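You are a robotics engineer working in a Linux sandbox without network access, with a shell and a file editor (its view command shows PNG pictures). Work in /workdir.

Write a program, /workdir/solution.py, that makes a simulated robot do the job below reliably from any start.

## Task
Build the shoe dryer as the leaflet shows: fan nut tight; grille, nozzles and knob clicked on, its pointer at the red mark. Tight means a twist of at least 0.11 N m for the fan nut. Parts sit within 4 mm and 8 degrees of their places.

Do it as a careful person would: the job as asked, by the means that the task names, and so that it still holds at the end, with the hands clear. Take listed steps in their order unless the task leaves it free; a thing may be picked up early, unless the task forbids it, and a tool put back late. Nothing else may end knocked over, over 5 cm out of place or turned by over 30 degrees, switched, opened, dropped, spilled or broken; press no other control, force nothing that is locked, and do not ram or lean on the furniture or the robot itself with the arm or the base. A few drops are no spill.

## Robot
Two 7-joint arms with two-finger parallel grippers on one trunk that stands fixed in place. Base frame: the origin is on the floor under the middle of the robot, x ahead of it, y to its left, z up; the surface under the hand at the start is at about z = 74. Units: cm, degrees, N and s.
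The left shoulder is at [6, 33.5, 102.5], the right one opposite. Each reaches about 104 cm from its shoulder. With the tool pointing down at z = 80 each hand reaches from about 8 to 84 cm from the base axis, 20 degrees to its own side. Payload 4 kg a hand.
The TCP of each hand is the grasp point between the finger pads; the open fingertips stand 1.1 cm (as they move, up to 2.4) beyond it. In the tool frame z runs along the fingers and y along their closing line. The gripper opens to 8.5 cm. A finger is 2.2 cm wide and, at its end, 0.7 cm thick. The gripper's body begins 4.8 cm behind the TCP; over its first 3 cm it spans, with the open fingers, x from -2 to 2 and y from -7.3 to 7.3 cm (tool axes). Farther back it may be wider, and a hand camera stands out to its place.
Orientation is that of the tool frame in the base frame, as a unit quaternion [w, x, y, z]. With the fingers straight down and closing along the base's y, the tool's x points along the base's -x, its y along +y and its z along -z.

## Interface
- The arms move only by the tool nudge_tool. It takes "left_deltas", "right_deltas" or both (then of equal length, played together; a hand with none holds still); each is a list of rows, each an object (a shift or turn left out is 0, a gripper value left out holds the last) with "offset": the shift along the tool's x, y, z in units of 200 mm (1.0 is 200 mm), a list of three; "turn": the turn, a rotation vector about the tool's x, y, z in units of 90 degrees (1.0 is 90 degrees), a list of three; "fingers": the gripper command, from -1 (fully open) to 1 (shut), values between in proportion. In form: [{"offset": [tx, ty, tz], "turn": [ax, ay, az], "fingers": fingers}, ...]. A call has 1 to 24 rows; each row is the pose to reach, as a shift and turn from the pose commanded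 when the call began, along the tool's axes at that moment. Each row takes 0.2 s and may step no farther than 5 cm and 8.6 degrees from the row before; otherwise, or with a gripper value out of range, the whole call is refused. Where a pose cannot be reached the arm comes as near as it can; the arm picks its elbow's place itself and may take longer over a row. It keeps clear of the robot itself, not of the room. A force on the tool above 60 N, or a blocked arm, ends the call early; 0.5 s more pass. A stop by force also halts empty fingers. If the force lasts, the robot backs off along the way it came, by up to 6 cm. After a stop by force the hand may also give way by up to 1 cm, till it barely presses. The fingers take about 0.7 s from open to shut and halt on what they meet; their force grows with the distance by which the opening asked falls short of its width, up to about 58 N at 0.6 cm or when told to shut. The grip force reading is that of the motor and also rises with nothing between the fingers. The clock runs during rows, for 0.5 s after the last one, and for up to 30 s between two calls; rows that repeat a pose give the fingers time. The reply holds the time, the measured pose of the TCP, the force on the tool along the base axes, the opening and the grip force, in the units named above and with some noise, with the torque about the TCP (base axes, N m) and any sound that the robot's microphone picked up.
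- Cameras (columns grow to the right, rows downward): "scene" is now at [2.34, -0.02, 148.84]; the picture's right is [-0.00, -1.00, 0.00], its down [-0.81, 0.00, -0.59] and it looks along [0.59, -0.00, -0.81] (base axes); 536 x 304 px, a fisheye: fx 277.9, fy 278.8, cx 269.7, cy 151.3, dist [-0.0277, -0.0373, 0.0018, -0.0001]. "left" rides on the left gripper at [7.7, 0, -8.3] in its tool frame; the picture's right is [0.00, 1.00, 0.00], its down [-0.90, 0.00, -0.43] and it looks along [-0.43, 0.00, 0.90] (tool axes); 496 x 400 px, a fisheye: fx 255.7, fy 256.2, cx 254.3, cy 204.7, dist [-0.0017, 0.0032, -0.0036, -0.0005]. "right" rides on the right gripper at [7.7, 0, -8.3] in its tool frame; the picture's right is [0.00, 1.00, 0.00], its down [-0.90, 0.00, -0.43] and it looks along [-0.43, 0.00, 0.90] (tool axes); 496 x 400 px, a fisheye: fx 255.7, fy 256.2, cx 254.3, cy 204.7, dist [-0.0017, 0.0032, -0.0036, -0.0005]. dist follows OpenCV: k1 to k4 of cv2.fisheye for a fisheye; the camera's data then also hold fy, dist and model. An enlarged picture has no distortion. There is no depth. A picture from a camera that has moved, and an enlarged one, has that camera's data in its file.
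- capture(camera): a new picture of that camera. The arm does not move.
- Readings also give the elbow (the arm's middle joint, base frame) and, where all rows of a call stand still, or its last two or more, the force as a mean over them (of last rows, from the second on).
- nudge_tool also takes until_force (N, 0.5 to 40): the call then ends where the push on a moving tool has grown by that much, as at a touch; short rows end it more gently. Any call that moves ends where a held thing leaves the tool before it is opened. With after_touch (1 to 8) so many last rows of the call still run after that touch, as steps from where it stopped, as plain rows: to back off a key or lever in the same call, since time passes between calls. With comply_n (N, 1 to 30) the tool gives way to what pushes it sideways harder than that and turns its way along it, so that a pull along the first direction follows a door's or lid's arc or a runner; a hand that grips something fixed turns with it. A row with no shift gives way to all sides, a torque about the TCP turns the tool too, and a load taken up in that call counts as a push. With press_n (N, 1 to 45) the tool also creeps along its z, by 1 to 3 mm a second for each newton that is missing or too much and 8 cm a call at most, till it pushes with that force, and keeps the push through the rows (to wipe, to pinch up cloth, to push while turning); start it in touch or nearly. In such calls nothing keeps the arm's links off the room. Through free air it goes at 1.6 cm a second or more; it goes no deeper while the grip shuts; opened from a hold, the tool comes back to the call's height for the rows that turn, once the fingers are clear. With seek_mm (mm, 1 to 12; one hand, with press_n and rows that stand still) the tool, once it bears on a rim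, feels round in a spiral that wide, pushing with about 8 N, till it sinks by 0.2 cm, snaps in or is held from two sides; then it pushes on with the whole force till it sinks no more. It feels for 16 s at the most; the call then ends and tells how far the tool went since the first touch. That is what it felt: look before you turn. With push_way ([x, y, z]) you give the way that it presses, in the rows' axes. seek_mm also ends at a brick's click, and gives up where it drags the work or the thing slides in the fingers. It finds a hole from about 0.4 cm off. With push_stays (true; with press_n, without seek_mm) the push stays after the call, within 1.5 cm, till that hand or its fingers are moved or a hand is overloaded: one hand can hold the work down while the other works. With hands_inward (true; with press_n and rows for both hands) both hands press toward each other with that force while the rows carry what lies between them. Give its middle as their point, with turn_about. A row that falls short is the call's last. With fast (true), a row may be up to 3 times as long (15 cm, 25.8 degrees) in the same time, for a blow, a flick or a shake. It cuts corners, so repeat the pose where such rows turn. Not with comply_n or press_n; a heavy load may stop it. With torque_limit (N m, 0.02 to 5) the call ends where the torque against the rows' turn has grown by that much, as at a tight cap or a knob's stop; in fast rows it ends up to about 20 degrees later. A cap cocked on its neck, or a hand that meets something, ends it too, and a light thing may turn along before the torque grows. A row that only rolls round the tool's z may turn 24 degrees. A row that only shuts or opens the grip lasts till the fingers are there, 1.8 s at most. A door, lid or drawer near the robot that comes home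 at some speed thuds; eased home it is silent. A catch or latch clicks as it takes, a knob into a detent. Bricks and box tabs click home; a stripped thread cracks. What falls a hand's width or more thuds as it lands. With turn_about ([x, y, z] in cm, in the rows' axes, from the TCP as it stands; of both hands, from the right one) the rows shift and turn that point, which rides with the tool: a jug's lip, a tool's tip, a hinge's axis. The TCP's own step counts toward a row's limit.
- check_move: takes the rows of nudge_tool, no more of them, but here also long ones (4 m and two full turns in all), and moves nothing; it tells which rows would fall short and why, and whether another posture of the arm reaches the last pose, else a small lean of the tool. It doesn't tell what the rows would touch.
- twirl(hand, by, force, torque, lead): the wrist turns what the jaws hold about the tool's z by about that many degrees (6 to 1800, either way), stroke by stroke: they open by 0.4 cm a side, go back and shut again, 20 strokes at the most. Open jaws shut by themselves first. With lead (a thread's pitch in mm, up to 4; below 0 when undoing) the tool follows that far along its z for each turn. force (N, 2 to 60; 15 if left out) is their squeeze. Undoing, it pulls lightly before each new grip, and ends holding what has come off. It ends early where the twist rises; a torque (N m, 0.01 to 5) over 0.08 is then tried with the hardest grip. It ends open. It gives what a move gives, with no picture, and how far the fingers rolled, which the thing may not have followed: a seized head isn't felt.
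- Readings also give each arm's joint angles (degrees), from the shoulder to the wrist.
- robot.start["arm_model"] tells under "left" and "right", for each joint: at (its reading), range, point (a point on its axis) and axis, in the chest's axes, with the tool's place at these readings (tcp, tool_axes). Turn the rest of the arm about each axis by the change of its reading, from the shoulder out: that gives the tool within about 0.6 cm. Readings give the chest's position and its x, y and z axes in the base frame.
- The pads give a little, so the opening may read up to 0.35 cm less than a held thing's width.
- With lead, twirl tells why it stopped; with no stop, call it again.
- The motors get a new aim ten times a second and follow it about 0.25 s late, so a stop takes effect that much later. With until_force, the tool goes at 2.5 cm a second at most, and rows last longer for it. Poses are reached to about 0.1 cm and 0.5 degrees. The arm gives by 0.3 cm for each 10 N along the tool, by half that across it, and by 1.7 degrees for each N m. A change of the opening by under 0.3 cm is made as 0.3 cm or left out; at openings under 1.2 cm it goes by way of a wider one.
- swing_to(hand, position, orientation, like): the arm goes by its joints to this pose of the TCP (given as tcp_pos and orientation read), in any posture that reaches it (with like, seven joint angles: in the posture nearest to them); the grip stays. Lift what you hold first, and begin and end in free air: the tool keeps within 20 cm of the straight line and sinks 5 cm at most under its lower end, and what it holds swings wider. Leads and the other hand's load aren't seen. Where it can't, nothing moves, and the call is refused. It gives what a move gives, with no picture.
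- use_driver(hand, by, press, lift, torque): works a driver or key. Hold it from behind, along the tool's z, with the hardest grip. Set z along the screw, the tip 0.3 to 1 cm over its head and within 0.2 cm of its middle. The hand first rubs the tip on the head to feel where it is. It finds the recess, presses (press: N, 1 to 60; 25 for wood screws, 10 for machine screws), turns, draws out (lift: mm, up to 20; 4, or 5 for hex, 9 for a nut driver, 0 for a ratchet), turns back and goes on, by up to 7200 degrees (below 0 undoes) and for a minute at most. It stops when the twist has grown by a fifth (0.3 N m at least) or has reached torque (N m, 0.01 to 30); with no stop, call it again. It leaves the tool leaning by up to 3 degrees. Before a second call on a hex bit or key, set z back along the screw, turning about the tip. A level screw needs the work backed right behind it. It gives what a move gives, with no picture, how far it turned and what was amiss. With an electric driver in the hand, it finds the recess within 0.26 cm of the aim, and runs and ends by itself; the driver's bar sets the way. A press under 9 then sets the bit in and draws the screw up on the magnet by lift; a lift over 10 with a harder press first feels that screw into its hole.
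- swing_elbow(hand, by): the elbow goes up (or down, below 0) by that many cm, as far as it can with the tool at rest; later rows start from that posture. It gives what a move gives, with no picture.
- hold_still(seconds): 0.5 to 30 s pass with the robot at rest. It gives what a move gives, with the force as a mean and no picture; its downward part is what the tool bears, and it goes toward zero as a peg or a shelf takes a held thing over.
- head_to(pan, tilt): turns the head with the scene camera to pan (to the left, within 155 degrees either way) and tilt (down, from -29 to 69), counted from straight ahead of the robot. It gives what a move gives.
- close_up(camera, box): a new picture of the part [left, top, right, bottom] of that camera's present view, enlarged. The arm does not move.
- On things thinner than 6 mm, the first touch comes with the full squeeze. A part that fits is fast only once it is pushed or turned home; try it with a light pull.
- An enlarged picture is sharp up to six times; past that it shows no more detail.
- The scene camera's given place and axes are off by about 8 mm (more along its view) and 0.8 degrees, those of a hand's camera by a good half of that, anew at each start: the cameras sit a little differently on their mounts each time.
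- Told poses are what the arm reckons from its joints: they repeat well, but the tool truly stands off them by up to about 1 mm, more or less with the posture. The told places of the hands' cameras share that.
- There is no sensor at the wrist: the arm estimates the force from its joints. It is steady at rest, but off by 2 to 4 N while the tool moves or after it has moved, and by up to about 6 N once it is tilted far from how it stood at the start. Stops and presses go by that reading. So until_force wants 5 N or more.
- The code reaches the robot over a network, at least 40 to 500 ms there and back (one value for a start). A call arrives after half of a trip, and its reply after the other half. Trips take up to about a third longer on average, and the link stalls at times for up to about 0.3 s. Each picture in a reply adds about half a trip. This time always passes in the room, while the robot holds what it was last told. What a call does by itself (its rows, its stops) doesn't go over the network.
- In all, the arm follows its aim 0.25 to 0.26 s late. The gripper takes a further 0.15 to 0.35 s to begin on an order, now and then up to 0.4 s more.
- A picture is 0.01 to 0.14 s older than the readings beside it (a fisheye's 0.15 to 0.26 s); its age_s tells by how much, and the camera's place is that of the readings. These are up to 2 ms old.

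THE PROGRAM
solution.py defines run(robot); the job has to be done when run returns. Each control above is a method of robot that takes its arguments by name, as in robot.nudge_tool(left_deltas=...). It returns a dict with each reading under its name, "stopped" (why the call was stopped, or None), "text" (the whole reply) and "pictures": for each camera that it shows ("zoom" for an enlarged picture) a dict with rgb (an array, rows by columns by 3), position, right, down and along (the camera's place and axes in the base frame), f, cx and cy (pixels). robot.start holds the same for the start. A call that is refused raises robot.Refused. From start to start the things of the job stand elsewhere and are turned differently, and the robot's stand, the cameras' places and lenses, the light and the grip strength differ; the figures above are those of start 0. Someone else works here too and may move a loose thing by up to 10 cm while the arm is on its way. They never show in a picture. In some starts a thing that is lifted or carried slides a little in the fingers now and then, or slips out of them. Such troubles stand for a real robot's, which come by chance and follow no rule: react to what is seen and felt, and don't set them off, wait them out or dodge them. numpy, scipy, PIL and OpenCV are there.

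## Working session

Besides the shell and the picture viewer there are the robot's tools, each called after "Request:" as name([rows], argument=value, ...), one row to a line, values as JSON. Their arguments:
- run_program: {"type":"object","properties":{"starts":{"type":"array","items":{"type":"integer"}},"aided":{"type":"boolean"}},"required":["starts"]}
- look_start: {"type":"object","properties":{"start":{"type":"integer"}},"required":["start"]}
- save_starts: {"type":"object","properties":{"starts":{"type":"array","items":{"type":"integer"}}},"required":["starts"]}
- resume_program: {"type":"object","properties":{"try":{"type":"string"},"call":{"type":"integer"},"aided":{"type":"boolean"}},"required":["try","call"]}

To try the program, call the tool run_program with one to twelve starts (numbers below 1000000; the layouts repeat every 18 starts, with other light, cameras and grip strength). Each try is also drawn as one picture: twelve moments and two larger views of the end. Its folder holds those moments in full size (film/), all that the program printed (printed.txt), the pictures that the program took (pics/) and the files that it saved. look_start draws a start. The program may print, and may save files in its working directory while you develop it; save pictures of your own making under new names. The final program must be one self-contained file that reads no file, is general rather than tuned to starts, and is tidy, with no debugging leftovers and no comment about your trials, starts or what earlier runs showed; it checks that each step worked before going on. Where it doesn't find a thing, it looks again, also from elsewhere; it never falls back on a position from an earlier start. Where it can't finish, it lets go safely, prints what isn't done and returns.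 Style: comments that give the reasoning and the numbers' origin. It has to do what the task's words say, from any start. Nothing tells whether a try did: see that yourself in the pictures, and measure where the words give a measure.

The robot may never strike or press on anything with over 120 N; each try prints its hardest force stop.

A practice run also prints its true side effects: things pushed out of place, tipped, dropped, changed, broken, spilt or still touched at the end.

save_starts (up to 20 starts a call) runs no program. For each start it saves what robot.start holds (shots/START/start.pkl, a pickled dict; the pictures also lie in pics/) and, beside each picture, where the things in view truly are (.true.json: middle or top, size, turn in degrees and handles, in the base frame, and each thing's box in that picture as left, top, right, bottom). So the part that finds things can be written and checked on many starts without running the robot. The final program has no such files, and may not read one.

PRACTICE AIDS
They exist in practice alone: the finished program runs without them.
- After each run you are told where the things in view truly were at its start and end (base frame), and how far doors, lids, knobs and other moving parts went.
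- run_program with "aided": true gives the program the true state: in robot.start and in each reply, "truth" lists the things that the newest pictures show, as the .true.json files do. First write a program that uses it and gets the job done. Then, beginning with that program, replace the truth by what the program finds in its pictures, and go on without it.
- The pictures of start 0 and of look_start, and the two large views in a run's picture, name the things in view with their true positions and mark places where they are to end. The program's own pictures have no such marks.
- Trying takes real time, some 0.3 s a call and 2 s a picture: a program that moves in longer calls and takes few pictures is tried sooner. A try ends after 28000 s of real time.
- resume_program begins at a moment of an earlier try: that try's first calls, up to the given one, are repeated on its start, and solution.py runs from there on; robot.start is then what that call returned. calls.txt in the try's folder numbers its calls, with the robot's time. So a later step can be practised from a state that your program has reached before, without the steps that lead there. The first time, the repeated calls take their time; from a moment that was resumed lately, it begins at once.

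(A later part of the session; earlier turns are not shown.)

```bash
cd /workdir; cat dev/src/30_vision.py
```

```text
# ---------------------------------------------------------------------------- vision

def camera_pose(picture):
    axes = np.c_[picture["right"], picture["down"], picture["along"]]
    return Pose(picture["position"], Rotation.from_matrix(axes).as_matrix())


def sample(image, pixels):
    pixels = pixels.astype(np.float32)
    return cv2.remap(image, pixels[..., 0], pixels[..., 1], cv2.INTER_LINEAR)


class View:
    """An enlarged (undistorted) picture, the camera's place and the hand's balls in front of it."""

    def __init__(self, picture, mount, white, balls):
        self.told, self.balls = camera_pose(picture), balls
        self.pose = self.told @ mount
        self.f, self.centre = picture["f"], np.array([picture["cx"], picture["cy"]])
        self.size = np.array(picture["rgb"].shape[1::-1])
        # Logarithms make contrast independent of the light; the 14 keeps the grain of dark areas down.
        red, green, blue = np.log(picture["rgb"].astype(np.float32) + 14).transpose(2, 0, 1)
        self.tint = cv2.GaussianBlur(np.dstack([red - green, blue - green]), (0, 0), 1.2) - np.float32(white)
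        self.light = cv2.GaussianBlur((red + green + blue) / 3, (0, 0), 0.8)
        planes = np.dstack([self.light, 1.2 * self.tint])
        self.slopes = [cv2.Sobel(planes, cv2.CV_32F, *d, scale=1 / 8) for d in ((1, 0), (0, 1))]
        self.maps = {}

    def project(self, points, pose=None):
        q = (pose or self.pose).inward(points)
        return self.centre + self.f * q[..., :2] / np.maximum(q[..., 2:], 0.1)

    def normals(self, points, tangents):
        along = unit(self.project(points + 0.01 * tangents) - self.project(points))
        return along[..., ::-1] * [1, -1]

    def pixel_size(self, point):
        return max(self.pose.inward(point)[2], 1) / self.f

    def contains(self, pixels):
        return np.all((pixels > 2) & (pixels < self.size - 3), -1)

    def shows(self, points):
        """Which points are in the picture and not behind the hand."""
        rays, balls = points - self.pose.p, self.balls[:, :3] - self.pose.p
        nearest = unit(rays) @ balls.T
        along = np.clip(nearest, 0, length(rays)[:, None])
        gaps = dot(balls, balls) - 2 * along * nearest + along ** 2
        return self.contains(self.project(points)) & np.all(gaps > self.balls[:, 3] ** 2, -1)

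    @cached_property
    def thin_edges(self):
        """One-pixel edges as cosine and sine of twice their direction, and where the view is free."""
        gx, gy = self.slopes
        doubled = (dot(gx, gx) - dot(gy, gy)) + 2j * dot(gx, gy)
        strength, angle = np.sqrt(np.abs(doubled)), np.angle(doubled)
        pixels = np.dstack(np.meshgrid(*map(np.arange, self.size)))
        across = np.dstack([np.cos(angle / 2), np.sin(angle / 2)])
        crest = (strength > sample(strength, pixels + across)) & (strength >= sample(strength, pixels - across))
        coarse = (pixels[4::8, 4::8] - self.centre) / self.f
        far = self.pose.outward(30 * np.dstack([coarse, np.ones(coarse.shape[:2])]).reshape(-1, 3))
        free = cv2.resize(np.float32(self.shows(far)).reshape(coarse.shape[:2]), tuple(self.size))
        edge = crest * clearness(strength) * free
        return np.dstack([edge * np.cos(angle), edge * np.sin(angle), free]).astype(np.float32)

    def edge_map(self, blur):
        """The thin edges, widened so that a clear one still reads 1."""
        blur = max(1.0, round(blur * 2) / 2)
        if blur not in self.maps:
            wide = cv2.GaussianBlur(self.thin_edges, (0, 0), blur)
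            wide[..., :2] /= np.maximum(length(wide[..., :2]), 0.4 / blur)[..., None]
            self.maps[blur] = wide
        return self.maps[blur]

    def crests(self, pixels, normals, reach):
        """For each offset along each normal: where the nearest edge lies, and how clear it is."""
        offsets = np.arange(-reach, reach + 1)
        lines = pixels[:, None] + normals[:, None] * offsets[:, None]
        gx, gy = (sample(s, lines) for s in self.slopes)
        nx, ny = normals.T[..., None, None]
        across, along = length(gx * nx + gy * ny), length(gx * ny - gy * nx)
        before, after = np.roll(across, 1, 1), np.roll(across, -1, 1)
        clear = clearness(across - along) * (across > before) * (across >= after) * (np.abs(offsets) < reach)
        exact = offsets + 0.5 * (after - before) / np.maximum(2 * across - before - after, 1e-6) * (clear > 0)
        index = np.arange(len(offsets))
        below = np.maximum.accumulate(np.where(clear > 0.2, index, -999), 1)
        above = np.minimum.accumulate(np.where(clear > 0.2, index, 999)[:, ::-1], 1)[:, ::-1]
        nearest = np.clip(np.where(index - below <= above - index, below, above), 0, 2 * reach)
        return np.take_along_axis(exact, nearest, 1), np.take_along_axis(clear, nearest, 1)


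def clearness(slope):
    """0 for grain (under 1 % a pixel), toward 1 for an edge."""
    slope = np.maximum(slope, 0) ** 2
    return slope / (slope + 0.02 ** 2)


def visible_edges(shape, pose, view, others):
    spacing = max(4 * view.pixel_size(pose.p), shape.size / 60)
    points, tangents = shape.edges(pose.inward(view.pose.p), spacing)
    world = pose.outward(points)
    seen = view.shows(world)
    for other in others:
        if other.may_hide(world, view.pose.p):
            seen &= ~other.shape.hides(other.pose.inward(world), other.pose.inward(view.pose.p))
    return points[seen], view.normals(world[seen], tangents[seen] @ pose.R.T), len(points)


@dataclass
class Fit:
    pose: Pose
    score: float = 0.0  # the share of the visible edges that was found
    shown: float = 0.0  # the share of the edges that was in view
    count: int = 0  # of edge points in view
    matches: tuple = ()  # for each view: model points, normals, where along those the edges lay

    @property
    def support(self):
        """Edges found beyond chance, which gives about 0.3: this ranks rival readings of one thing."""
        return (self.score - 0.3) * self.count


def shifts(x, y=None, z=0.0, tilt=0.0, yaw=0.0):
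    """Ways in which a guessed pose may be off: rows of a shift and a turn."""
    sizes = np.array([x, x if y is None else y, z, tilt, tilt, yaw])
    return np.diag(sizes)[sizes > 0]


def fit(shape, pose, views, freedom, others=(), pivot=None):
    """Moves the shape, within its freedom, until its edges lie on those of the pictures."""
    pivot = shape.middle if pivot is None else pivot
    start, about = pose, pose.outward(pivot[None])[0]

    def moved(x):
        motion = x @ freedom
        R = turn(motion[3:])
        return Pose(about + motion[:3] + R @ (start.p - about), R @ start.R)

    x, random = np.zeros(len(freedom)), np.random.default_rng(0)
    for spread, tries in ((1.0, 600), (0.25, 60), (0.0, 1)):
        pose, seen, total = moved(x), [], 0
        for view in views:
            points, normals, count = visible_edges(shape, pose, view, others)
            total += count
            if len(points):
                pixels = view.project(pose.outward(points))
                slopes = np.array([dot(view.project(moved(x + step).outward(points)) - pixels, normals) / 0.02
                                   for step in 0.02 * np.eye(len(x))]).T
                seen.append((view, points, normals, pixels, slopes))
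        if sum(len(s[1]) for s in seen) < 12:
            return Fit(pose)
        slopes = np.concatenate([s[4] for s in seen])
        reach = int(np.clip(1.2 * spread * length(slopes).max(), 0, 60)) + 5
        places, clear = (np.concatenate(t) for t in zip(*(s[0].crests(s[3], s[2], reach) for s in seen)))
        # The models hold to about 0.3 mm, the edges to about a pixel.
        blur = np.concatenate([np.full(len(s[1]), np.hypot(0.9, 0.03 / s[0].pixel_size(about))) for s in seen])
        rows = np.arange(len(slopes))

        def compare(steps, width):
            offsets = steps @ slopes.T
            k = np.clip(np.rint(offsets) + reach, 0, 2 * reach).astype(int)
            misses = places[rows, k] - offsets
            return misses, clear[rows, k] * np.exp(-0.5 * (misses / (width * blur)) ** 2)

        def merit(steps, width):
            return compare(steps, width)[1].mean(1) - 0.01 * dot(x + steps, x + steps)

        steps = spread * random.uniform(-1, 1, (tries, len(x))) * np.linspace(0, 1, tries)[:, None] ** 0.5
        steps = steps[np.argsort(-merit(steps, 2))[:16]]
        for width in (3, 2, 2, 1.5, 1, 1, 1)[0 if spread else 3:]:
            misses, weights = compare(steps, width)
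            weighted = (weights / blur ** 2)[:, None] * slopes.T / 8  # neighbouring points err alike
            steps = steps + np.linalg.solve(weighted @ slopes + np.eye(len(x)),
                                            weighted @ misses[..., None] - (x + steps)[..., None])[..., 0]
        step = steps[np.argmax(merit(steps, 1))]
        x = x + step
    misses, weights = (a[0] for a in compare(step[None], 1))
    cuts = np.cumsum([len(s[1]) for s in seen])[:-1]
    matches = [(view, points[good], normals[good], (dot(pixels, normals) + offsets)[good])
               for (view, points, normals, pixels, _), offsets, good
               in zip(seen, np.split(slopes @ step + misses, cuts), np.split(weights > 0.2, cuts))]
    return Fit(moved(x), weights.mean(), len(slopes) / total, len(slopes), matches)


def read_mark(kind, pose, views):
    """Turns a part's pose so that its mark lies where the pictures have it; also gives the contrast."""
    poses = pose @ kind.mark.turns
    contrast, weight = np.zeros(len(poses)), 1e-6
    for view in views:
        seen = ~kind.shape.hides(kind.mark.bright, pose.inward(view.pose.p))
        if seen.any() and view.shows(pose.outward(kind.mark.bright[seen])).mean() > 0.7:
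            bright, dark = (sample(view.light, view.project(poses.outward(points[seen]))).mean(1)
                            for points in (kind.mark.bright, kind.mark.dark))
            contrast += (bright - dark) / view.pixel_size(pose.p)
            weight += 1 / view.pixel_size(pose.p)
    return poses[np.argmax(contrast)], contrast.max() / weight


def calibrate(views, dryer):
    """Finds how the hand camera sits on its mount, and the dryer's place, from views of the dryer."""

    def unpack(x):
        return Pose(x[:3], turn(x[3:6])), Pose(dryer.p + x[6:9], spin(x[9]) @ dryer.R)

    def misses(x):
        mount, place = unpack(x)
        pixels = [dot(view.project(place.outward(points), view.told @ mount), normals) - found
                  for f in fits for view, points, normals, found in f.matches]
        return np.concatenate(pixels + [5 * x[:6]])

    places = np.concatenate([grid(dryer.p + z * UP, 3, 0.6) for z in (-2, -1, 0, 1, 2)])
    dryer = search(DRYER, views, places, spin(np.arange(-6, 7, 2)) @ dryer.R, 0.6)[0].pose
    x = np.zeros(10)
    # Each view is fitted by itself; from the joint solution the fits are then repeated more tightly.
    for freedom in (shifts(0.8, z=0.5, yaw=1.5), shifts(0.3, z=0.3, tilt=0.5, yaw=0.5), shifts(0.1, z=0.1, tilt=0.2, yaw=0.2)):
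        fits = [fit(DRYER, unpack(x)[1], [view], freedom) for view in views]
        fits = [f for f in fits if f.shown > 0.2]
        fits = [f for f in fits if f.score > 0.7 * max(g.score for g in fits)]
        solved = least_squares(misses, x, loss="cauchy")
        x = solved.x
        for view in views:
            view.pose = view.told @ unpack(x)[0]
    return *unpack(x), np.median(np.abs(solved.fun))


def grid(middle, half, step):
    x, y = (np.arange(-h, h + step / 2, step) for h in np.broadcast_to(half, 2))
    return middle + np.dstack(np.broadcast_arrays(x[:, None], y, 0)).reshape(-1, 3)


@cache
def template(shape, direction):
    """Some of the edges that the shape shows toward a direction (whole numbers, own axes)."""
    points, tangents = shape.edges(shape.middle + 40 * unit(np.array(direction, float)), shape.size / 30)
    chosen = np.linspace(0, len(points) - 1, int(40 + 2.5 * shape.size)).astype(int)
    return points[chosen], tangents[chosen]


def likeness(view, tint, pixels):
    """How well the picture has a part's tint at these pixels, 0 to 1."""
    if tint is None:
        return np.ones(pixels.shape[:-1])
    seen, tint = sample(view.tint, pixels), np.array(tint)
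    if not tint.any():
        return np.exp(-0.5 * (length(seen) / 0.16) ** 2)
    # Shade and gloss change the depth of a tint, hardly its direction.
    depth = seen @ tint / (tint @ tint)
    return np.clip((depth - 0.25) / 0.25, 0, 1) * np.exp(-(1 - unit(seen) @ unit(tint)) / 0.03)


def search(shape, views, places, turns, step, tint=None, count=1, resting=False):
    """Tries the shape at every place in every turn; returns the best, a little apart."""
    best, best_turn = np.zeros(len(places)), np.zeros(len(places), int)
    lifts = [-(shape.hull @ R[2]).min() * UP * resting - (R @ shape.middle) * [1, 1, 0] for R in turns]
    for k, (R, lift) in enumerate(zip(turns, lifts)):
        total, cover = np.zeros(len(places)), np.full(len(places), 0.5)
        for view in views:
            middles = places + lift + R @ shape.middle
            spots = view.pose.inward(middles).astype(np.float32)
            inside = np.flatnonzero(view.contains(view.project(middles)))
            if not len(inside):
                continue
            edges = view.edge_map(0.55 * step * view.f / np.median(spots[inside, 2]))
            directions = np.rint(3.5 * unit(view.pose.p - middles[inside]) @ R).astype(int)
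            groups = directions @ [1, 16, 256]
            for group in np.unique(groups):
                members = inside[groups == group][:32000]
                points, tangents = template(shape, tuple(directions[np.argmax(groups == group)]))
                arms = (points - shape.middle) @ R.T
                nx, ny = view.normals(middles[members].mean(0) + arms, tangents @ R.T).T

                def pixels(offsets):
                    q = spots[members, None] + (offsets @ view.pose.R).astype(np.float32)
                    return np.float32(view.centre) + np.float32(view.f) * q[..., :2] / q[..., 2:]

                found = sample(edges, pixels(arms))
                colour = likeness(view, tint, pixels(0.75 * arms[::4])).mean(1)
                total[members] += colour * (found[..., 0] @ (nx * nx - ny * ny) + found[..., 1] @ (2 * nx * ny)) / len(nx)
                cover[members] += found[..., 2].mean(1)
        best_turn[total / cover > best] = k
        best = np.maximum(best, total / cover)
    found = []
    for _ in range(count):
        k = np.argmax(best)
        found.append(Fit(Pose(places[k] + lifts[best_turn[k]], turns[best_turn[k]]), best[k]))
        best[length((places - places[k])[:, :2]) < 1.5] = -1
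    return found
```

```bash
cd /workdir; cat dev/src/40_arm.py
```

```text
# ---------------------------------------------------------------------------- arm

class Trouble(Exception):
    """A step did not work; the work goes on from a fresh look."""


def heard_click(reply):
    return "snap" in reply["text"] or "click" in reply["text"]


def tip_reach(opening):
    """How far the fingertips stand beyond the TCP: they swing on 5.7 cm links, 1.1 to 2.4 cm."""
    return np.sqrt(5.7 ** 2 - (opening / 2 - 0.5) ** 2) - 3.27


def hand_balls(opening):
    """Balls (x, y, z, radius in the tool frame) that fill the hand; the camera's come last."""
    tip, pad = tip_reach(opening), opening / 2
    finger = [(x, pad + r, tip - back, r) for back, r in ((0.4, 0.42), (1.2, 0.45), (2.2, 0.6), (3.2, 0.65))
              for x in (r - 1.1, 1.1 - r)]
    finger += [(0, pad + 1.2, tip - 4.4, 1.3), (0, pad + 2.1, tip - 5.2, 1.1),
               (0, pad / 2 + 3.3, -5.2, 1.5), (0, 5.4, -7.5, 1.9), (0, pad / 2 + 1, -5.8, 2)]
    body = [(0, 0, -8.6, 3.8), (0, 0, -12, 3.9)] + [(0, 0, z, 4.8) for z in (-17, -22, -27, -32)]
    cameras = [(5.3, y, -16.5, 3) for y in (-2.3, 2.3)] + [(5, 0, -11, 2), (8.3, 0, -9.8, 2.9)]
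    return np.array(finger + [(x, -y, z, r) for x, y, z, r in finger] + body + cameras)


class Arm:
    """One arm: its readings, a model of what it can reach, its moves and its camera."""

    # Link lengths from the arm model: upper arm, forearm, wrist centre to TCP.
    UPPER, FORE, HAND = 42.1, 31.4, 30.95

    def __init__(self, robot, side, readings):
        self.robot, self.side, self.readings = robot, side, readings
        self.sign = 1 if side == "left" else -1
        self.shoulder = np.array([6, 33.5 * self.sign, 102.5])
        self.park = Pose((41, 52 * self.sign, 105), spin(200 * self.sign) @ DOWN_AXES)  # out of the other's way
        self.load = None  # the held part, in the tool frame
        self.lens = readings["pictures"][side]
        self.camera = self.pose.inverse() @ camera_pose(self.lens)  # in the tool frame, as told
        self.mount, self.white = Pose(), (0, 0)  # the camera's error of place and of colour

    def call(self, control, **arguments):
        try:
            reply = getattr(self.robot, control)(**arguments)
        except self.robot.Refused as refusal:
            raise Trouble(f"{control} was refused: {refusal}") from refusal
        self.readings.update(reply)
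        return reply

    def read(self, name):
        return self.readings[f"{self.side}_{name}"]

    @property
    def pose(self):
        w, x, y, z = self.read("orientation")
        return Pose(self.read("tcp_pos"), Rotation.from_quat([x, y, z, w]).as_matrix())

    @property
    def width(self):
        return self.read("grip_width")

    @property
    def twisted(self):
        """Near the shoulder the upper arm may wind itself up, away from the posture of the reach model."""
        return abs(self.read("joint angles")[2]) > 60

    @property
    def held(self):
        """The held part where it is in the room."""
        return replace(self.load, pose=self.pose @ self.load.pose)

    def posture(self, pose):
        """Shoulder-to-wrist distance and the seven joint angles, with the elbow at its highest."""
        span = pose.p - self.HAND * pose.axis - self.shoulder
        reach, out = length(span), unit(span)
        level = unit(np.cross(UP, out))
        along = np.clip((self.UPPER ** 2 - self.FORE ** 2 + reach ** 2) / (2 * reach), 0, self.UPPER)
        elbow = out * along[..., None] + np.cross(out, level) * np.sqrt(self.UPPER ** 2 - along ** 2)[..., None]
        fore = unit(span - elbow)
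        hinge = np.cross(fore, pose.axis)
        hinge = unit(hinge + level * 2 * np.maximum(0.45 - length(hinge), 0)[..., None])  # a straight wrist need not twist

        def angle(a, b, about):
            return np.degrees(np.arctan2(dot(np.cross(a, b), about), dot(a, b)))

        joints = [-self.sign * heading(span), angle(UP, elbow, level), 0 * reach, angle(elbow, fore, level),
                  self.sign * angle(level, hinge, fore), angle(fore, pose.axis, hinge),
                  wrap(180 + self.sign * angle(hinge, pose.R[..., 1], pose.axis))]
        return reach, np.stack(joints, -1)

    def slack(self, pose):
        """Room left to the arm's limits, roughly in cm; below 0 the pose is not to be used."""
        reach, joints = self.posture(pose)
        twist, bend, roll = np.abs(np.moveaxis(joints[..., 4:], -1, 0))
        # Stretched, the arm spans 73.5; folded, 24.3.  Joint 6 ends at 117, joint 7 at 175.
        return np.min([71.5 - reach, reach - 27, (112 - bend) / 3, 1 + bend / 8,
                       (140 - twist) / 3, (160 - roll) / 3], axis=0)

    def way(self, start, goal):
        """Close-set poses from start to goal, turning the way round that keeps joint 7 in range.

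        Seen from above the wrist goes straight, so the way stays in reach if its ends are.
        """
        yaws = heading(start.R[:, 1]), heading(goal.R[:, 1])
        first, last = spin(-yaws[0]) @ start.R, spin(-yaws[1]) @ goal.R
        t = np.linspace(0, 1, 41)

        def poses(sweep):
            R = spin(yaws[0] + t * sweep) @ turn(np.outer(t, turn_vector(last @ first.T))) @ first
            swing = R[..., 2] - start.axis - np.outer(t, goal.axis - start.axis)
            return Pose(start.p + np.outer(t, goal.p - start.p) + self.HAND * swing * [1, 1, 0], R)

        def last_roll(sweep):
            return abs(np.unwrap(self.posture(poses(sweep))[1][:, 6], period=360)[-1])

        sweep = wrap(yaws[1] - yaws[0])
        return poses(min((sweep, sweep - 360, sweep + 360), key=last_roll))

    def nudge(self, rows, **options):
        reply = self.call("nudge_tool", **{f"{self.side}_deltas": rows}, **options)
        if "left the tool" in reply["text"]:
            self.load = None
            raise Trouble("a part slipped out of the fingers")
        return reply

    def follow(self, way, step, rest=2, **options):
        """Plays a way that begins at the tool in even rows; rest rows let the arm catch up."""
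        turns = Rotation.from_matrix(way.R.copy())
        angles = np.degrees((turns[1:] * turns[:-1].inv()).magnitude())
        # A row may turn by 8.6 degrees.
        marks = np.r_[0, np.cumsum(np.maximum(length(np.diff(way.p, axis=0)) / step, angles / 8) + 1e-6)]
        times = np.r_[np.linspace(0, marks[-1], int(marks[-1]) + 2), [marks[-1]] * rest]
        way = Pose(np.transpose([np.interp(times, marks, p) for p in way.p.T]), Slerp(marks, turns)(times).as_matrix())
        for k in range(0, len(way) - 1, 21):  # 21 rows stay under a half turn
            rows = way[k].inverse() @ way[k + 1:k + 22]
            reply = self.nudge([{"offset": list(p / 20), "turn": list(v / 90)}
                                for p, v in zip(rows.p, turn_vector(rows.R))], **options)
            if reply["stopped"]:
                break
        return reply

    def move(self, goal, step=2.0, **options):
        return self.follow(Pose.join([self.pose[None], goal[None]]), step, **options)

    def feel(self, goal, force=9):
        """Creeps toward the goal until it touches something; the force reading is off by up to 4 N."""
        return self.move(goal, step=0.4, rest=1, until_force=force)

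    def lean_on(self, force, floor):
        """Pushes down, 3 mm (about 4 N) at a time, until a click, the force or the floor; then eases off."""
        up, commanded = self.pose.R[2] / 20, self.pose.p[2]
        while True:
            reply = self.nudge([{"offset": list(-0.3 * up)}] * 2)
            commanded -= 0.3
            if reply["stopped"]:
                return heard_click(reply)
            # Stretched out, the arm gives up to 0.9 cm for each 10 N, so 4.5 cm are enough for any push.
            if heard_click(reply) or self.read("contact_force")[2] > force or self.pose.p[2] < floor or commanded < floor - 4.5:
                self.nudge([{"offset": list((self.pose.p[2] - commanded + 0.1) * up)}] * 2)
                return heard_click(reply)

    def swing(self, goal):
        """Goes by the joints into the posture that the reach model assumes."""
        x, y, z, w = Rotation.from_matrix(goal.R).as_quat()
        return self.call("swing_to", hand=self.side, position=list(goal.p), orientation=[w, x, y, z],
                         like=list(self.posture(goal)[1]))

    def grip(self, opening):
        return self.call("nudge_tool", **{f"{self.side}_deltas": [{"fingers": 1 - opening / 4.25}] * 2})

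    def vantage(self, target, distance, roll=0, tip=0, toward=0):
        """A tool pose whose camera sees the target past the fingers; far out, the tool leans to reach."""
        R = (spin(heading(target - self.shoulder)) @ lean(-np.arange(0, 45, 3)) @ spin(toward) @ lean(-tip)
             @ spin(self.sign * (180 - roll) - toward) @ DOWN_AXES)
        poses = Pose(target - R @ (self.camera.p + distance * np.array([-0.14, 0, 0.99])), R)
        return poses[np.argmin(np.maximum(self.posture(poses)[0], 70))]

    def view(self, points=None):
        """An enlarged picture round these points, or of all that the fingers leave free."""
        middle, half = np.array([254, 160]), 155
        if points is not None:
            q = (self.pose @ self.camera).inward(points)
            # The lens is within 1 % of an ideal fisheye.
            pixels = self.lens["f"] * unit(q[:, :2]) * np.arctan2(length(q[:, :2]), q[:, 2])[:, None]
            half = np.clip(np.ptp(pixels, axis=0).max() / 2 + 15, 45, half)
            middle = (pixels.min(0) + pixels.max(0)) / 2 + [self.lens["cx"], self.lens["cy"]]
        middle = np.clip(middle, half, np.array(self.lens["rgb"].shape[1::-1]) - half)
        box = [int(edge) for edge in (*(middle - half), *(middle + half))]
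        picture = self.call("close_up", camera=self.side, box=box)["pictures"]["zoom"]
        balls = hand_balls(self.width)[:-4]
        return View(picture, self.mount, self.white, np.c_[self.pose.outward(balls[:, :3]), balls[:, 3]])
```

```bash
cd /workdir; cat dev/src/50_bench.py
```

```text
# ---------------------------------------------------------------------------- the bench

def directions(tilts, step):
    """Turns that point z evenly all round, at each of these tilts."""
    return np.concatenate([spin(np.linspace(0, 360, int(360 * np.sin(np.radians(tilt)) / step) + 1, endpoint=False))
                           @ lean(tilt) for tilt in tilts])


def near(point, places):
    """Within 1 cm across and 2 cm in height, which pictures from above tell less well."""
    return any(length((point - place) * [1, 1, 0.5]) < 1 for place in places)


def laden_balls(opening, load=None):
    """The hand's balls, with points on what it holds."""
    if load is None:
        return hand_balls(opening)
    points = load.hull[::len(load.hull) // 70 + 1]
    return np.r_[hand_balls(opening), np.c_[points, np.zeros(len(points))]]


@dataclass
class Plan:
    """How to take a part and where to leave it."""
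    merit: float
    arm: Arm
    part: Thing
    grip: Grip
    grasp: Pose  # the tool in the part's frame
    goal: Pose  # the part in the room


class Bench:
    """What stands on the table, as far as the pictures have shown it, and the ways between."""

    def __init__(self, dryer, obstacles):
        self.dryer, self.obstacles = Thing(DRYER, dryer), obstacles
        self.built, self.loose = {}, []
        self.bare = np.empty((0, 4))  # places on the board, and how far it is bare round them
        self.doubts = []  # places where a part was not as it had seemed from afar
        self.touches = []  # places where the fingers met something unseen
        self.entered = set()  # steps whose part has been let go in its place

    def things(self, *left_out):
        return [t for t in (self.dryer, *self.obstacles, *self.built.values(), *self.loose) if t not in left_out]

    def level(self, height):
        return self.dryer.pose.p[2] + height

    def seat(self, step):
        return self.dryer.pose @ step.pose

    def stands(self, pose):
        return pose.tilt < 1 and abs(pose.p[2] - self.level(BOARD)) < 0.45

    def pointer_is_off(self, part):
        """By more than half of the 8 degrees allowed."""
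        return part.kind is KNOB and abs(wrap(heading(part.pose.R[:, 0]) - heading(self.dryer.pose.R[:, 0]))) > 4

    def looks_home(self, part, step):
        """One picture tells a height only to about 0.4 cm; the touch tells the rest."""
        return (part is not None and not self.pointer_is_off(part)
                and part.middle[2] < self.level(step.seat) + part.shape.middle[2] + 0.7)

    def move_dryer(self, pose):
        shift = pose @ self.dryer.pose.inverse()
        for thing in (self.dryer, *self.built.values()):
            thing.pose = shift @ thing.pose

    # ------------------------------------------------------------------------ finding

    def find_dryer(self, views, hiding=()):
        """Follows the dryer, which stands loose and may be pushed by 10 cm."""
        def refined(pose):
            others = [*self.built.values(), *hiding]
            return fit(DRYER, pose, views, shifts(0.4, yaw=1.5), others)

        found = refined(self.dryer.pose)
        if found.score < 0.45:
            turns = spin(np.arange(-30, 31, 2)) @ self.dryer.pose.R
            self.move_dryer(search(DRYER, views, grid(self.dryer.pose.p, 12, 0.6), turns, 0.6)[0].pose)
            found = refined(self.dryer.pose)
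        if found.score < 0.35:
            raise Trouble("the dryer is not to be seen")
        self.move_dryer(found.pose)

    def identify(self, kind, pose, views, freedom, others):
        """Fits a part, turned as its mark says; without its pointer an upright knob is no knob."""
        found = fit(kind.shape, pose, views, freedom, others)
        if kind.mark:
            pose, contrast = read_mark(kind, found.pose, views)
            if kind is KNOB and pose.tilt < 30:
                found = fit(kind.shape, pose, views, shifts(0.1, yaw=3), others)
                found.score += 0.3 if contrast > 0.4 else -0.3
            else:
                found.pose = pose
        return found

    def may_rest(self, part):
        """A real part bears on something, overlaps nothing, and is not one of the leaflet's drawings."""
        things = self.things()
        return (min(part.hull[:, 2].min() - self.level(BOARD), *(t.distance(part.hull).min() for t in things)) < 0.8
                and not any(part.overlaps(t) or t.overlaps(part) for t in things)
                and not any(t.shape is LEAFLET and t.distance(part.hull).min() < 1.5 for t in things))

    def admit(self, finds, least):
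        """Takes, and returns, the best finds that are still wanted and leave room for one another."""
        sockets, before = self.dryer.pose.outward(np.c_[SOCKETS, np.ones(4)]), len(self.loose)
        for kind, found in sorted(finds, key=lambda f: -f[1].support):
            part = Thing(kind.shape, found.pose, kind)
            # An empty socket passes for a strainer with up to 0.6.
            if found.score > (0.68 if near(part.middle, sockets) else least) and self.missing()[kind] and self.may_rest(part):
                self.loose.append(part)
        return self.loose[before:]

    def missing(self):
        return Counter(s.kind for s in STEPS if s not in self.built) - Counter(p.kind for p in self.loose)

    def ground(self, step):
        """Places round the dryer, as far as the table goes."""
        places = grid(self.dryer.pose.p, (34, 62), step)
        return places[self.dryer.distance(places - 3 * UP) > 0.5]

    def find_standing(self, views):
        """Looks for all that is not built in, upright on the board; gives the finds that are left in doubt."""
        guesses, self.loose = [(part.kind, part.pose) for part in self.loose], []
        places = self.ground(0.5) + BOARD * UP
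        for kind, count in self.missing().items():
            turns = spin(np.arange(0, 180, 15 if kind is CARTRIDGE else 180))
            spare = 6 if kind is KNOB else 3  # the dark knob hardly stands out from the board
            guesses += [(kind, f.pose) for f in search(kind.shape, views, places, turns, 0.5, kind.tint, count + spare, True)]
        for least in (0.58, 0.47):  # chance gives up to 0.4; the second round knows what the first one's finds hide
            known, wanted = self.things(), self.missing()
            finds = [(kind, self.identify(kind, pose, views, shifts(0.45, z=0.3, yaw=8 * (kind is CARTRIDGE)), known))
                     for kind, pose in guesses if wanted[kind]]
            self.admit([(kind, f) for kind, f in finds if self.stands(f.pose) and not near(f.pose.p, self.doubts)], least)
        return finds

    def find_fallen(self, views, leaning):
        """Tries the missing parts in the poses that they come to rest in by themselves, or leaning on something."""
        top, known, finds = grid(self.dryer.pose.p, 15, 0.7), self.things(), []
        places = np.concatenate([self.ground(0.7) + (BOARD - 0.4) * UP] + [top + z * UP for z in np.arange(-3.5, 4, 0.9)])
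        places = places[np.min([t.distance(places + UP) for t in known], axis=0) > 0.3]
        for kind in self.missing():
            step = np.clip(130 / kind.shape.size, 9, 25)
            turns = directions(np.arange(step, 180, step) if leaning else (0, 86, 180), step)
            if kind is CARTRIDGE:
                turns = np.concatenate([turns, turns @ spin(90)])
            freedom = shifts(0.5, z=0.5, tilt=step / 2, yaw=step / 2)
            finds += [(kind, self.identify(kind, rough.pose, views, freedom, known))
                      for rough in search(kind.shape, views, places, turns, 0.7, kind.tint, 10, True)]
        return finds

    def find_bare(self, views):
        places = grid(self.dryer.pose.p + BOARD * UP, (30, 60), 0.5)
        green = np.max([likeness(v, BOARD_TINT, v.project(places)[None])[0] * v.contains(v.project(places))
                        for v in views], axis=0) > 0.4
        room = 0.5 * distance_transform_edt(green.reshape(121, -1)).ravel()
        self.bare = np.c_[places, room][room > 2]

    # ------------------------------------------------------------------------ planning

    @staticmethod
    def gaps(tools, balls, things, floor):
        """The room round each ball, for a stack of tool poses."""
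        points = tools.outward(balls[:, :3])
        room = points[..., 2] - floor
        for thing in things:
            room = np.minimum(room, thing.distance(points))
        return room - balls[:, 3]

    def route(self, arm, start, goal, balls, things, floor):
        """The lowest way that stays 2 cm clear of everything, or None if none is within reach."""
        straight = arm.way(start, goal)
        bow = np.outer(np.sin(np.linspace(0, np.pi, len(straight))), unit(np.cross(UP, goal.p - start.p)))
        lifts = np.arange(0, 30, 1.5)[:, None]
        for detour in (0, 6, -6, 12, -12, 20, -20):
            way = Pose(straight.p + detour * bow, straight.R)
            blocked = self.gaps(way.raised(lifts), balls, things, floor).min(-1) < 2
            z = maximum_filter1d(way.p[:, 2] + (blocked * (lifts + 1.5)).max(0), 3)
            way = way.at_height(np.minimum(np.maximum.accumulate(z), np.maximum.accumulate(z[::-1])[::-1]))
            if arm.slack(way).min() > min(arm.slack(start), 0) - 1:
                return Pose.join([start[None], way, goal[None]])
        return None

    def viewpoint(self, arm, part, taken):
        """A clear pose with a free sight of the part, from another side than the views taken."""
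        slants = [(0, 0)] + [(22, toward) for toward in (0, 90, 180, 270)]
        tools = Pose.join([arm.vantage(part.middle, distance + part.shape.size / 2, roll, *slant)[None]
                           for distance, roll, slant in product((17, 25), range(-135, 136, 45), slants)])
        rays, others = (tools @ arm.camera).p - part.middle, self.things(part)
        lines = part.middle + np.linspace(0.1, 1, 19)[:, None, None] * rays
        sight = np.min([thing.distance(lines) for thing in others], axis=(0, 1))
        apart = np.min([length(unit(rays) - unit(v.pose.p - part.middle)) for v in taken] + [0 * sight + 0.7], axis=0)
        merit = np.minimum(sight, 2) / 2 + 3 * apart - length(rays) / 30 - np.abs(arm.posture(tools)[1][:, 6]) / 600
        room = self.gaps(tools, hand_balls(arm.width), self.things(), self.level(BOARD)).min(-1)
        return tools[np.argmax(merit - 10 * (room < 2) - 10 * (arm.slack(tools) < 0))]

    def rate(self, arms, tools, balls, things, floor):
        """How well each arm can come to each pose, work its fingers there and leave; -inf if it can't."""
        way = Pose.join([tools.backed(np.array([[0], [2], [4], [7]])), tools.raised(np.array([[3], [7]]))])
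        gaps = self.gaps(way, balls, things, floor).min(0)
        slack = np.array([arm.slack(way).min(0) for arm in arms])
        rolls = np.array([arm.posture(tools)[1][:, 6] for arm in arms])
        tilts = 180 - tools.tilt
        # Wanted: reach to spare, room round the hand, an easy wrist, an upright tool that closes level.
        merit = (np.minimum(slack, 6) / 4 - np.exp(-gaps / 0.7).sum(-1) / 3 - (rolls / 180) ** 2
                 - tilts / 25 - (tilts / 45) ** 2 - 8 * np.abs(tools.R[:, 2, 1]))
        return np.where((gaps.min(-1) > 0) & (slack > 0), merit, -np.inf)

    def plans(self, arms, part, grips, goals):
        """The best plan for each arm, grip and tilt.

        goals(grip, tilt) gives the poses in which the part may be left when it is held at the grip's first yaw.
        """
        others, board = self.things(part), self.level(BOARD)
        floor = np.clip(part.hull[:, 2].min(), self.level(TABLE), board)
        for grip, tilt in ((grip, tilt) for grip in grips for tilt in grip.tilts):
            grasps, places = grip.tools(tilt), goals(grip, tilt)
            balls = np.r_[hand_balls(grip.opening), hand_balls(grip.width + 0.3)]
            if self.gaps(grasps[0].backed(np.arange(5)), balls, [Thing(part.shape, Pose())], -np.inf).min() < 0:
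                continue
            take = self.rate(arms, part.pose @ grasps, balls, others, floor)
            leave = self.rate(arms, places @ grasps[0], balls, others, board)
            for arm, merits in zip(arms, take[:, :, None] + leave[:, None]):
                if part.kind is KNOB and grip in KNOB.grips:  # it goes on one way round only
                    merits = np.where(np.eye(len(merits)), merits, -np.inf)
                a, b = np.unravel_index(np.argmax(merits), merits.shape)
                if merits[a, b] > -np.inf:
                    yield Plan(merits[a, b], arm, part, grip, grasps[a], places[b] @ grasps[0] @ grasps[a].inverse())

    def fittings(self, arms, part, step):
        """Plans that bring a part to its place, if no other loose part lies in the way there."""
        seat = self.seat(step).raised(step.fall)
        arriving = Thing(part.shape, self.seat(step).raised(step.depth))
        if any(arriving.overlaps(other) or other.overlaps(arriving) for other in self.loose if other is not part):
            return []
        return self.plans(arms, part, part.kind.grips, lambda grip, tilt: seat @ Pose(R=spin(np.array(grip.yaws) - grip.yaws[0])))

    def rightings(self, arms, part):
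        """Plans that stand a part up on bare board; one that is upside down is first laid on its side."""
        places, radius = self.bare[:, :3], length(part.shape.hull[:, :2]).max()
        room = np.min([t.distance(places + 1.5 * UP) for t in self.things()], axis=0) - radius
        merit = np.minimum(room, 6) + np.minimum(self.bare[:, 3] - radius, 2) - length(places - part.middle) / 8
        free, spots = (room > 1) & (self.bare[:, 3] > radius), []
        while free.any() and len(spots) < 6:
            spots.append(places[free][np.argmax(merit[free])])
            free &= length(places - spots[-1]) > 6

        def goals(grip, tilt):
            turns = spin(np.arange(0, 360, 30)) @ lean(-90 * np.sign(tilt) * (abs(tilt) > 90)) @ spin(-grip.yaws[0])
            lifts = -(turns[:, 2] @ part.shape.hull.T).min(1)
            poses = Pose(np.outer(lifts, UP) - (turns @ part.shape.middle) * [1, 1, 0], turns)
            return Pose.join([Pose(spot) @ poses for spot in spots])

        tilts = (30, 45, 60, 75) if part.pose.tilt < 135 else (125, 135, 150)
        grips = [replace(grip, tilts=tilts + tuple(-t for t in tilts)) for grip in part.kind.waists]
        return self.plans(arms, part, grips if spots else [], goals)

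    def best(self, plans):
        """The best of the plans whose part can also be carried all the way."""
        for plan in sorted(plans, key=lambda plan: -plan.merit):
            balls = laden_balls(plan.grip.width, Thing(plan.part.shape, plan.grasp.inverse()))
            start, goal = ((pose @ plan.grasp).raised(3) for pose in (plan.part.pose, plan.goal))
            if self.route(plan.arm, start, goal, balls, self.things(plan.part), self.level(LOW)):
                return plan
        return None
```

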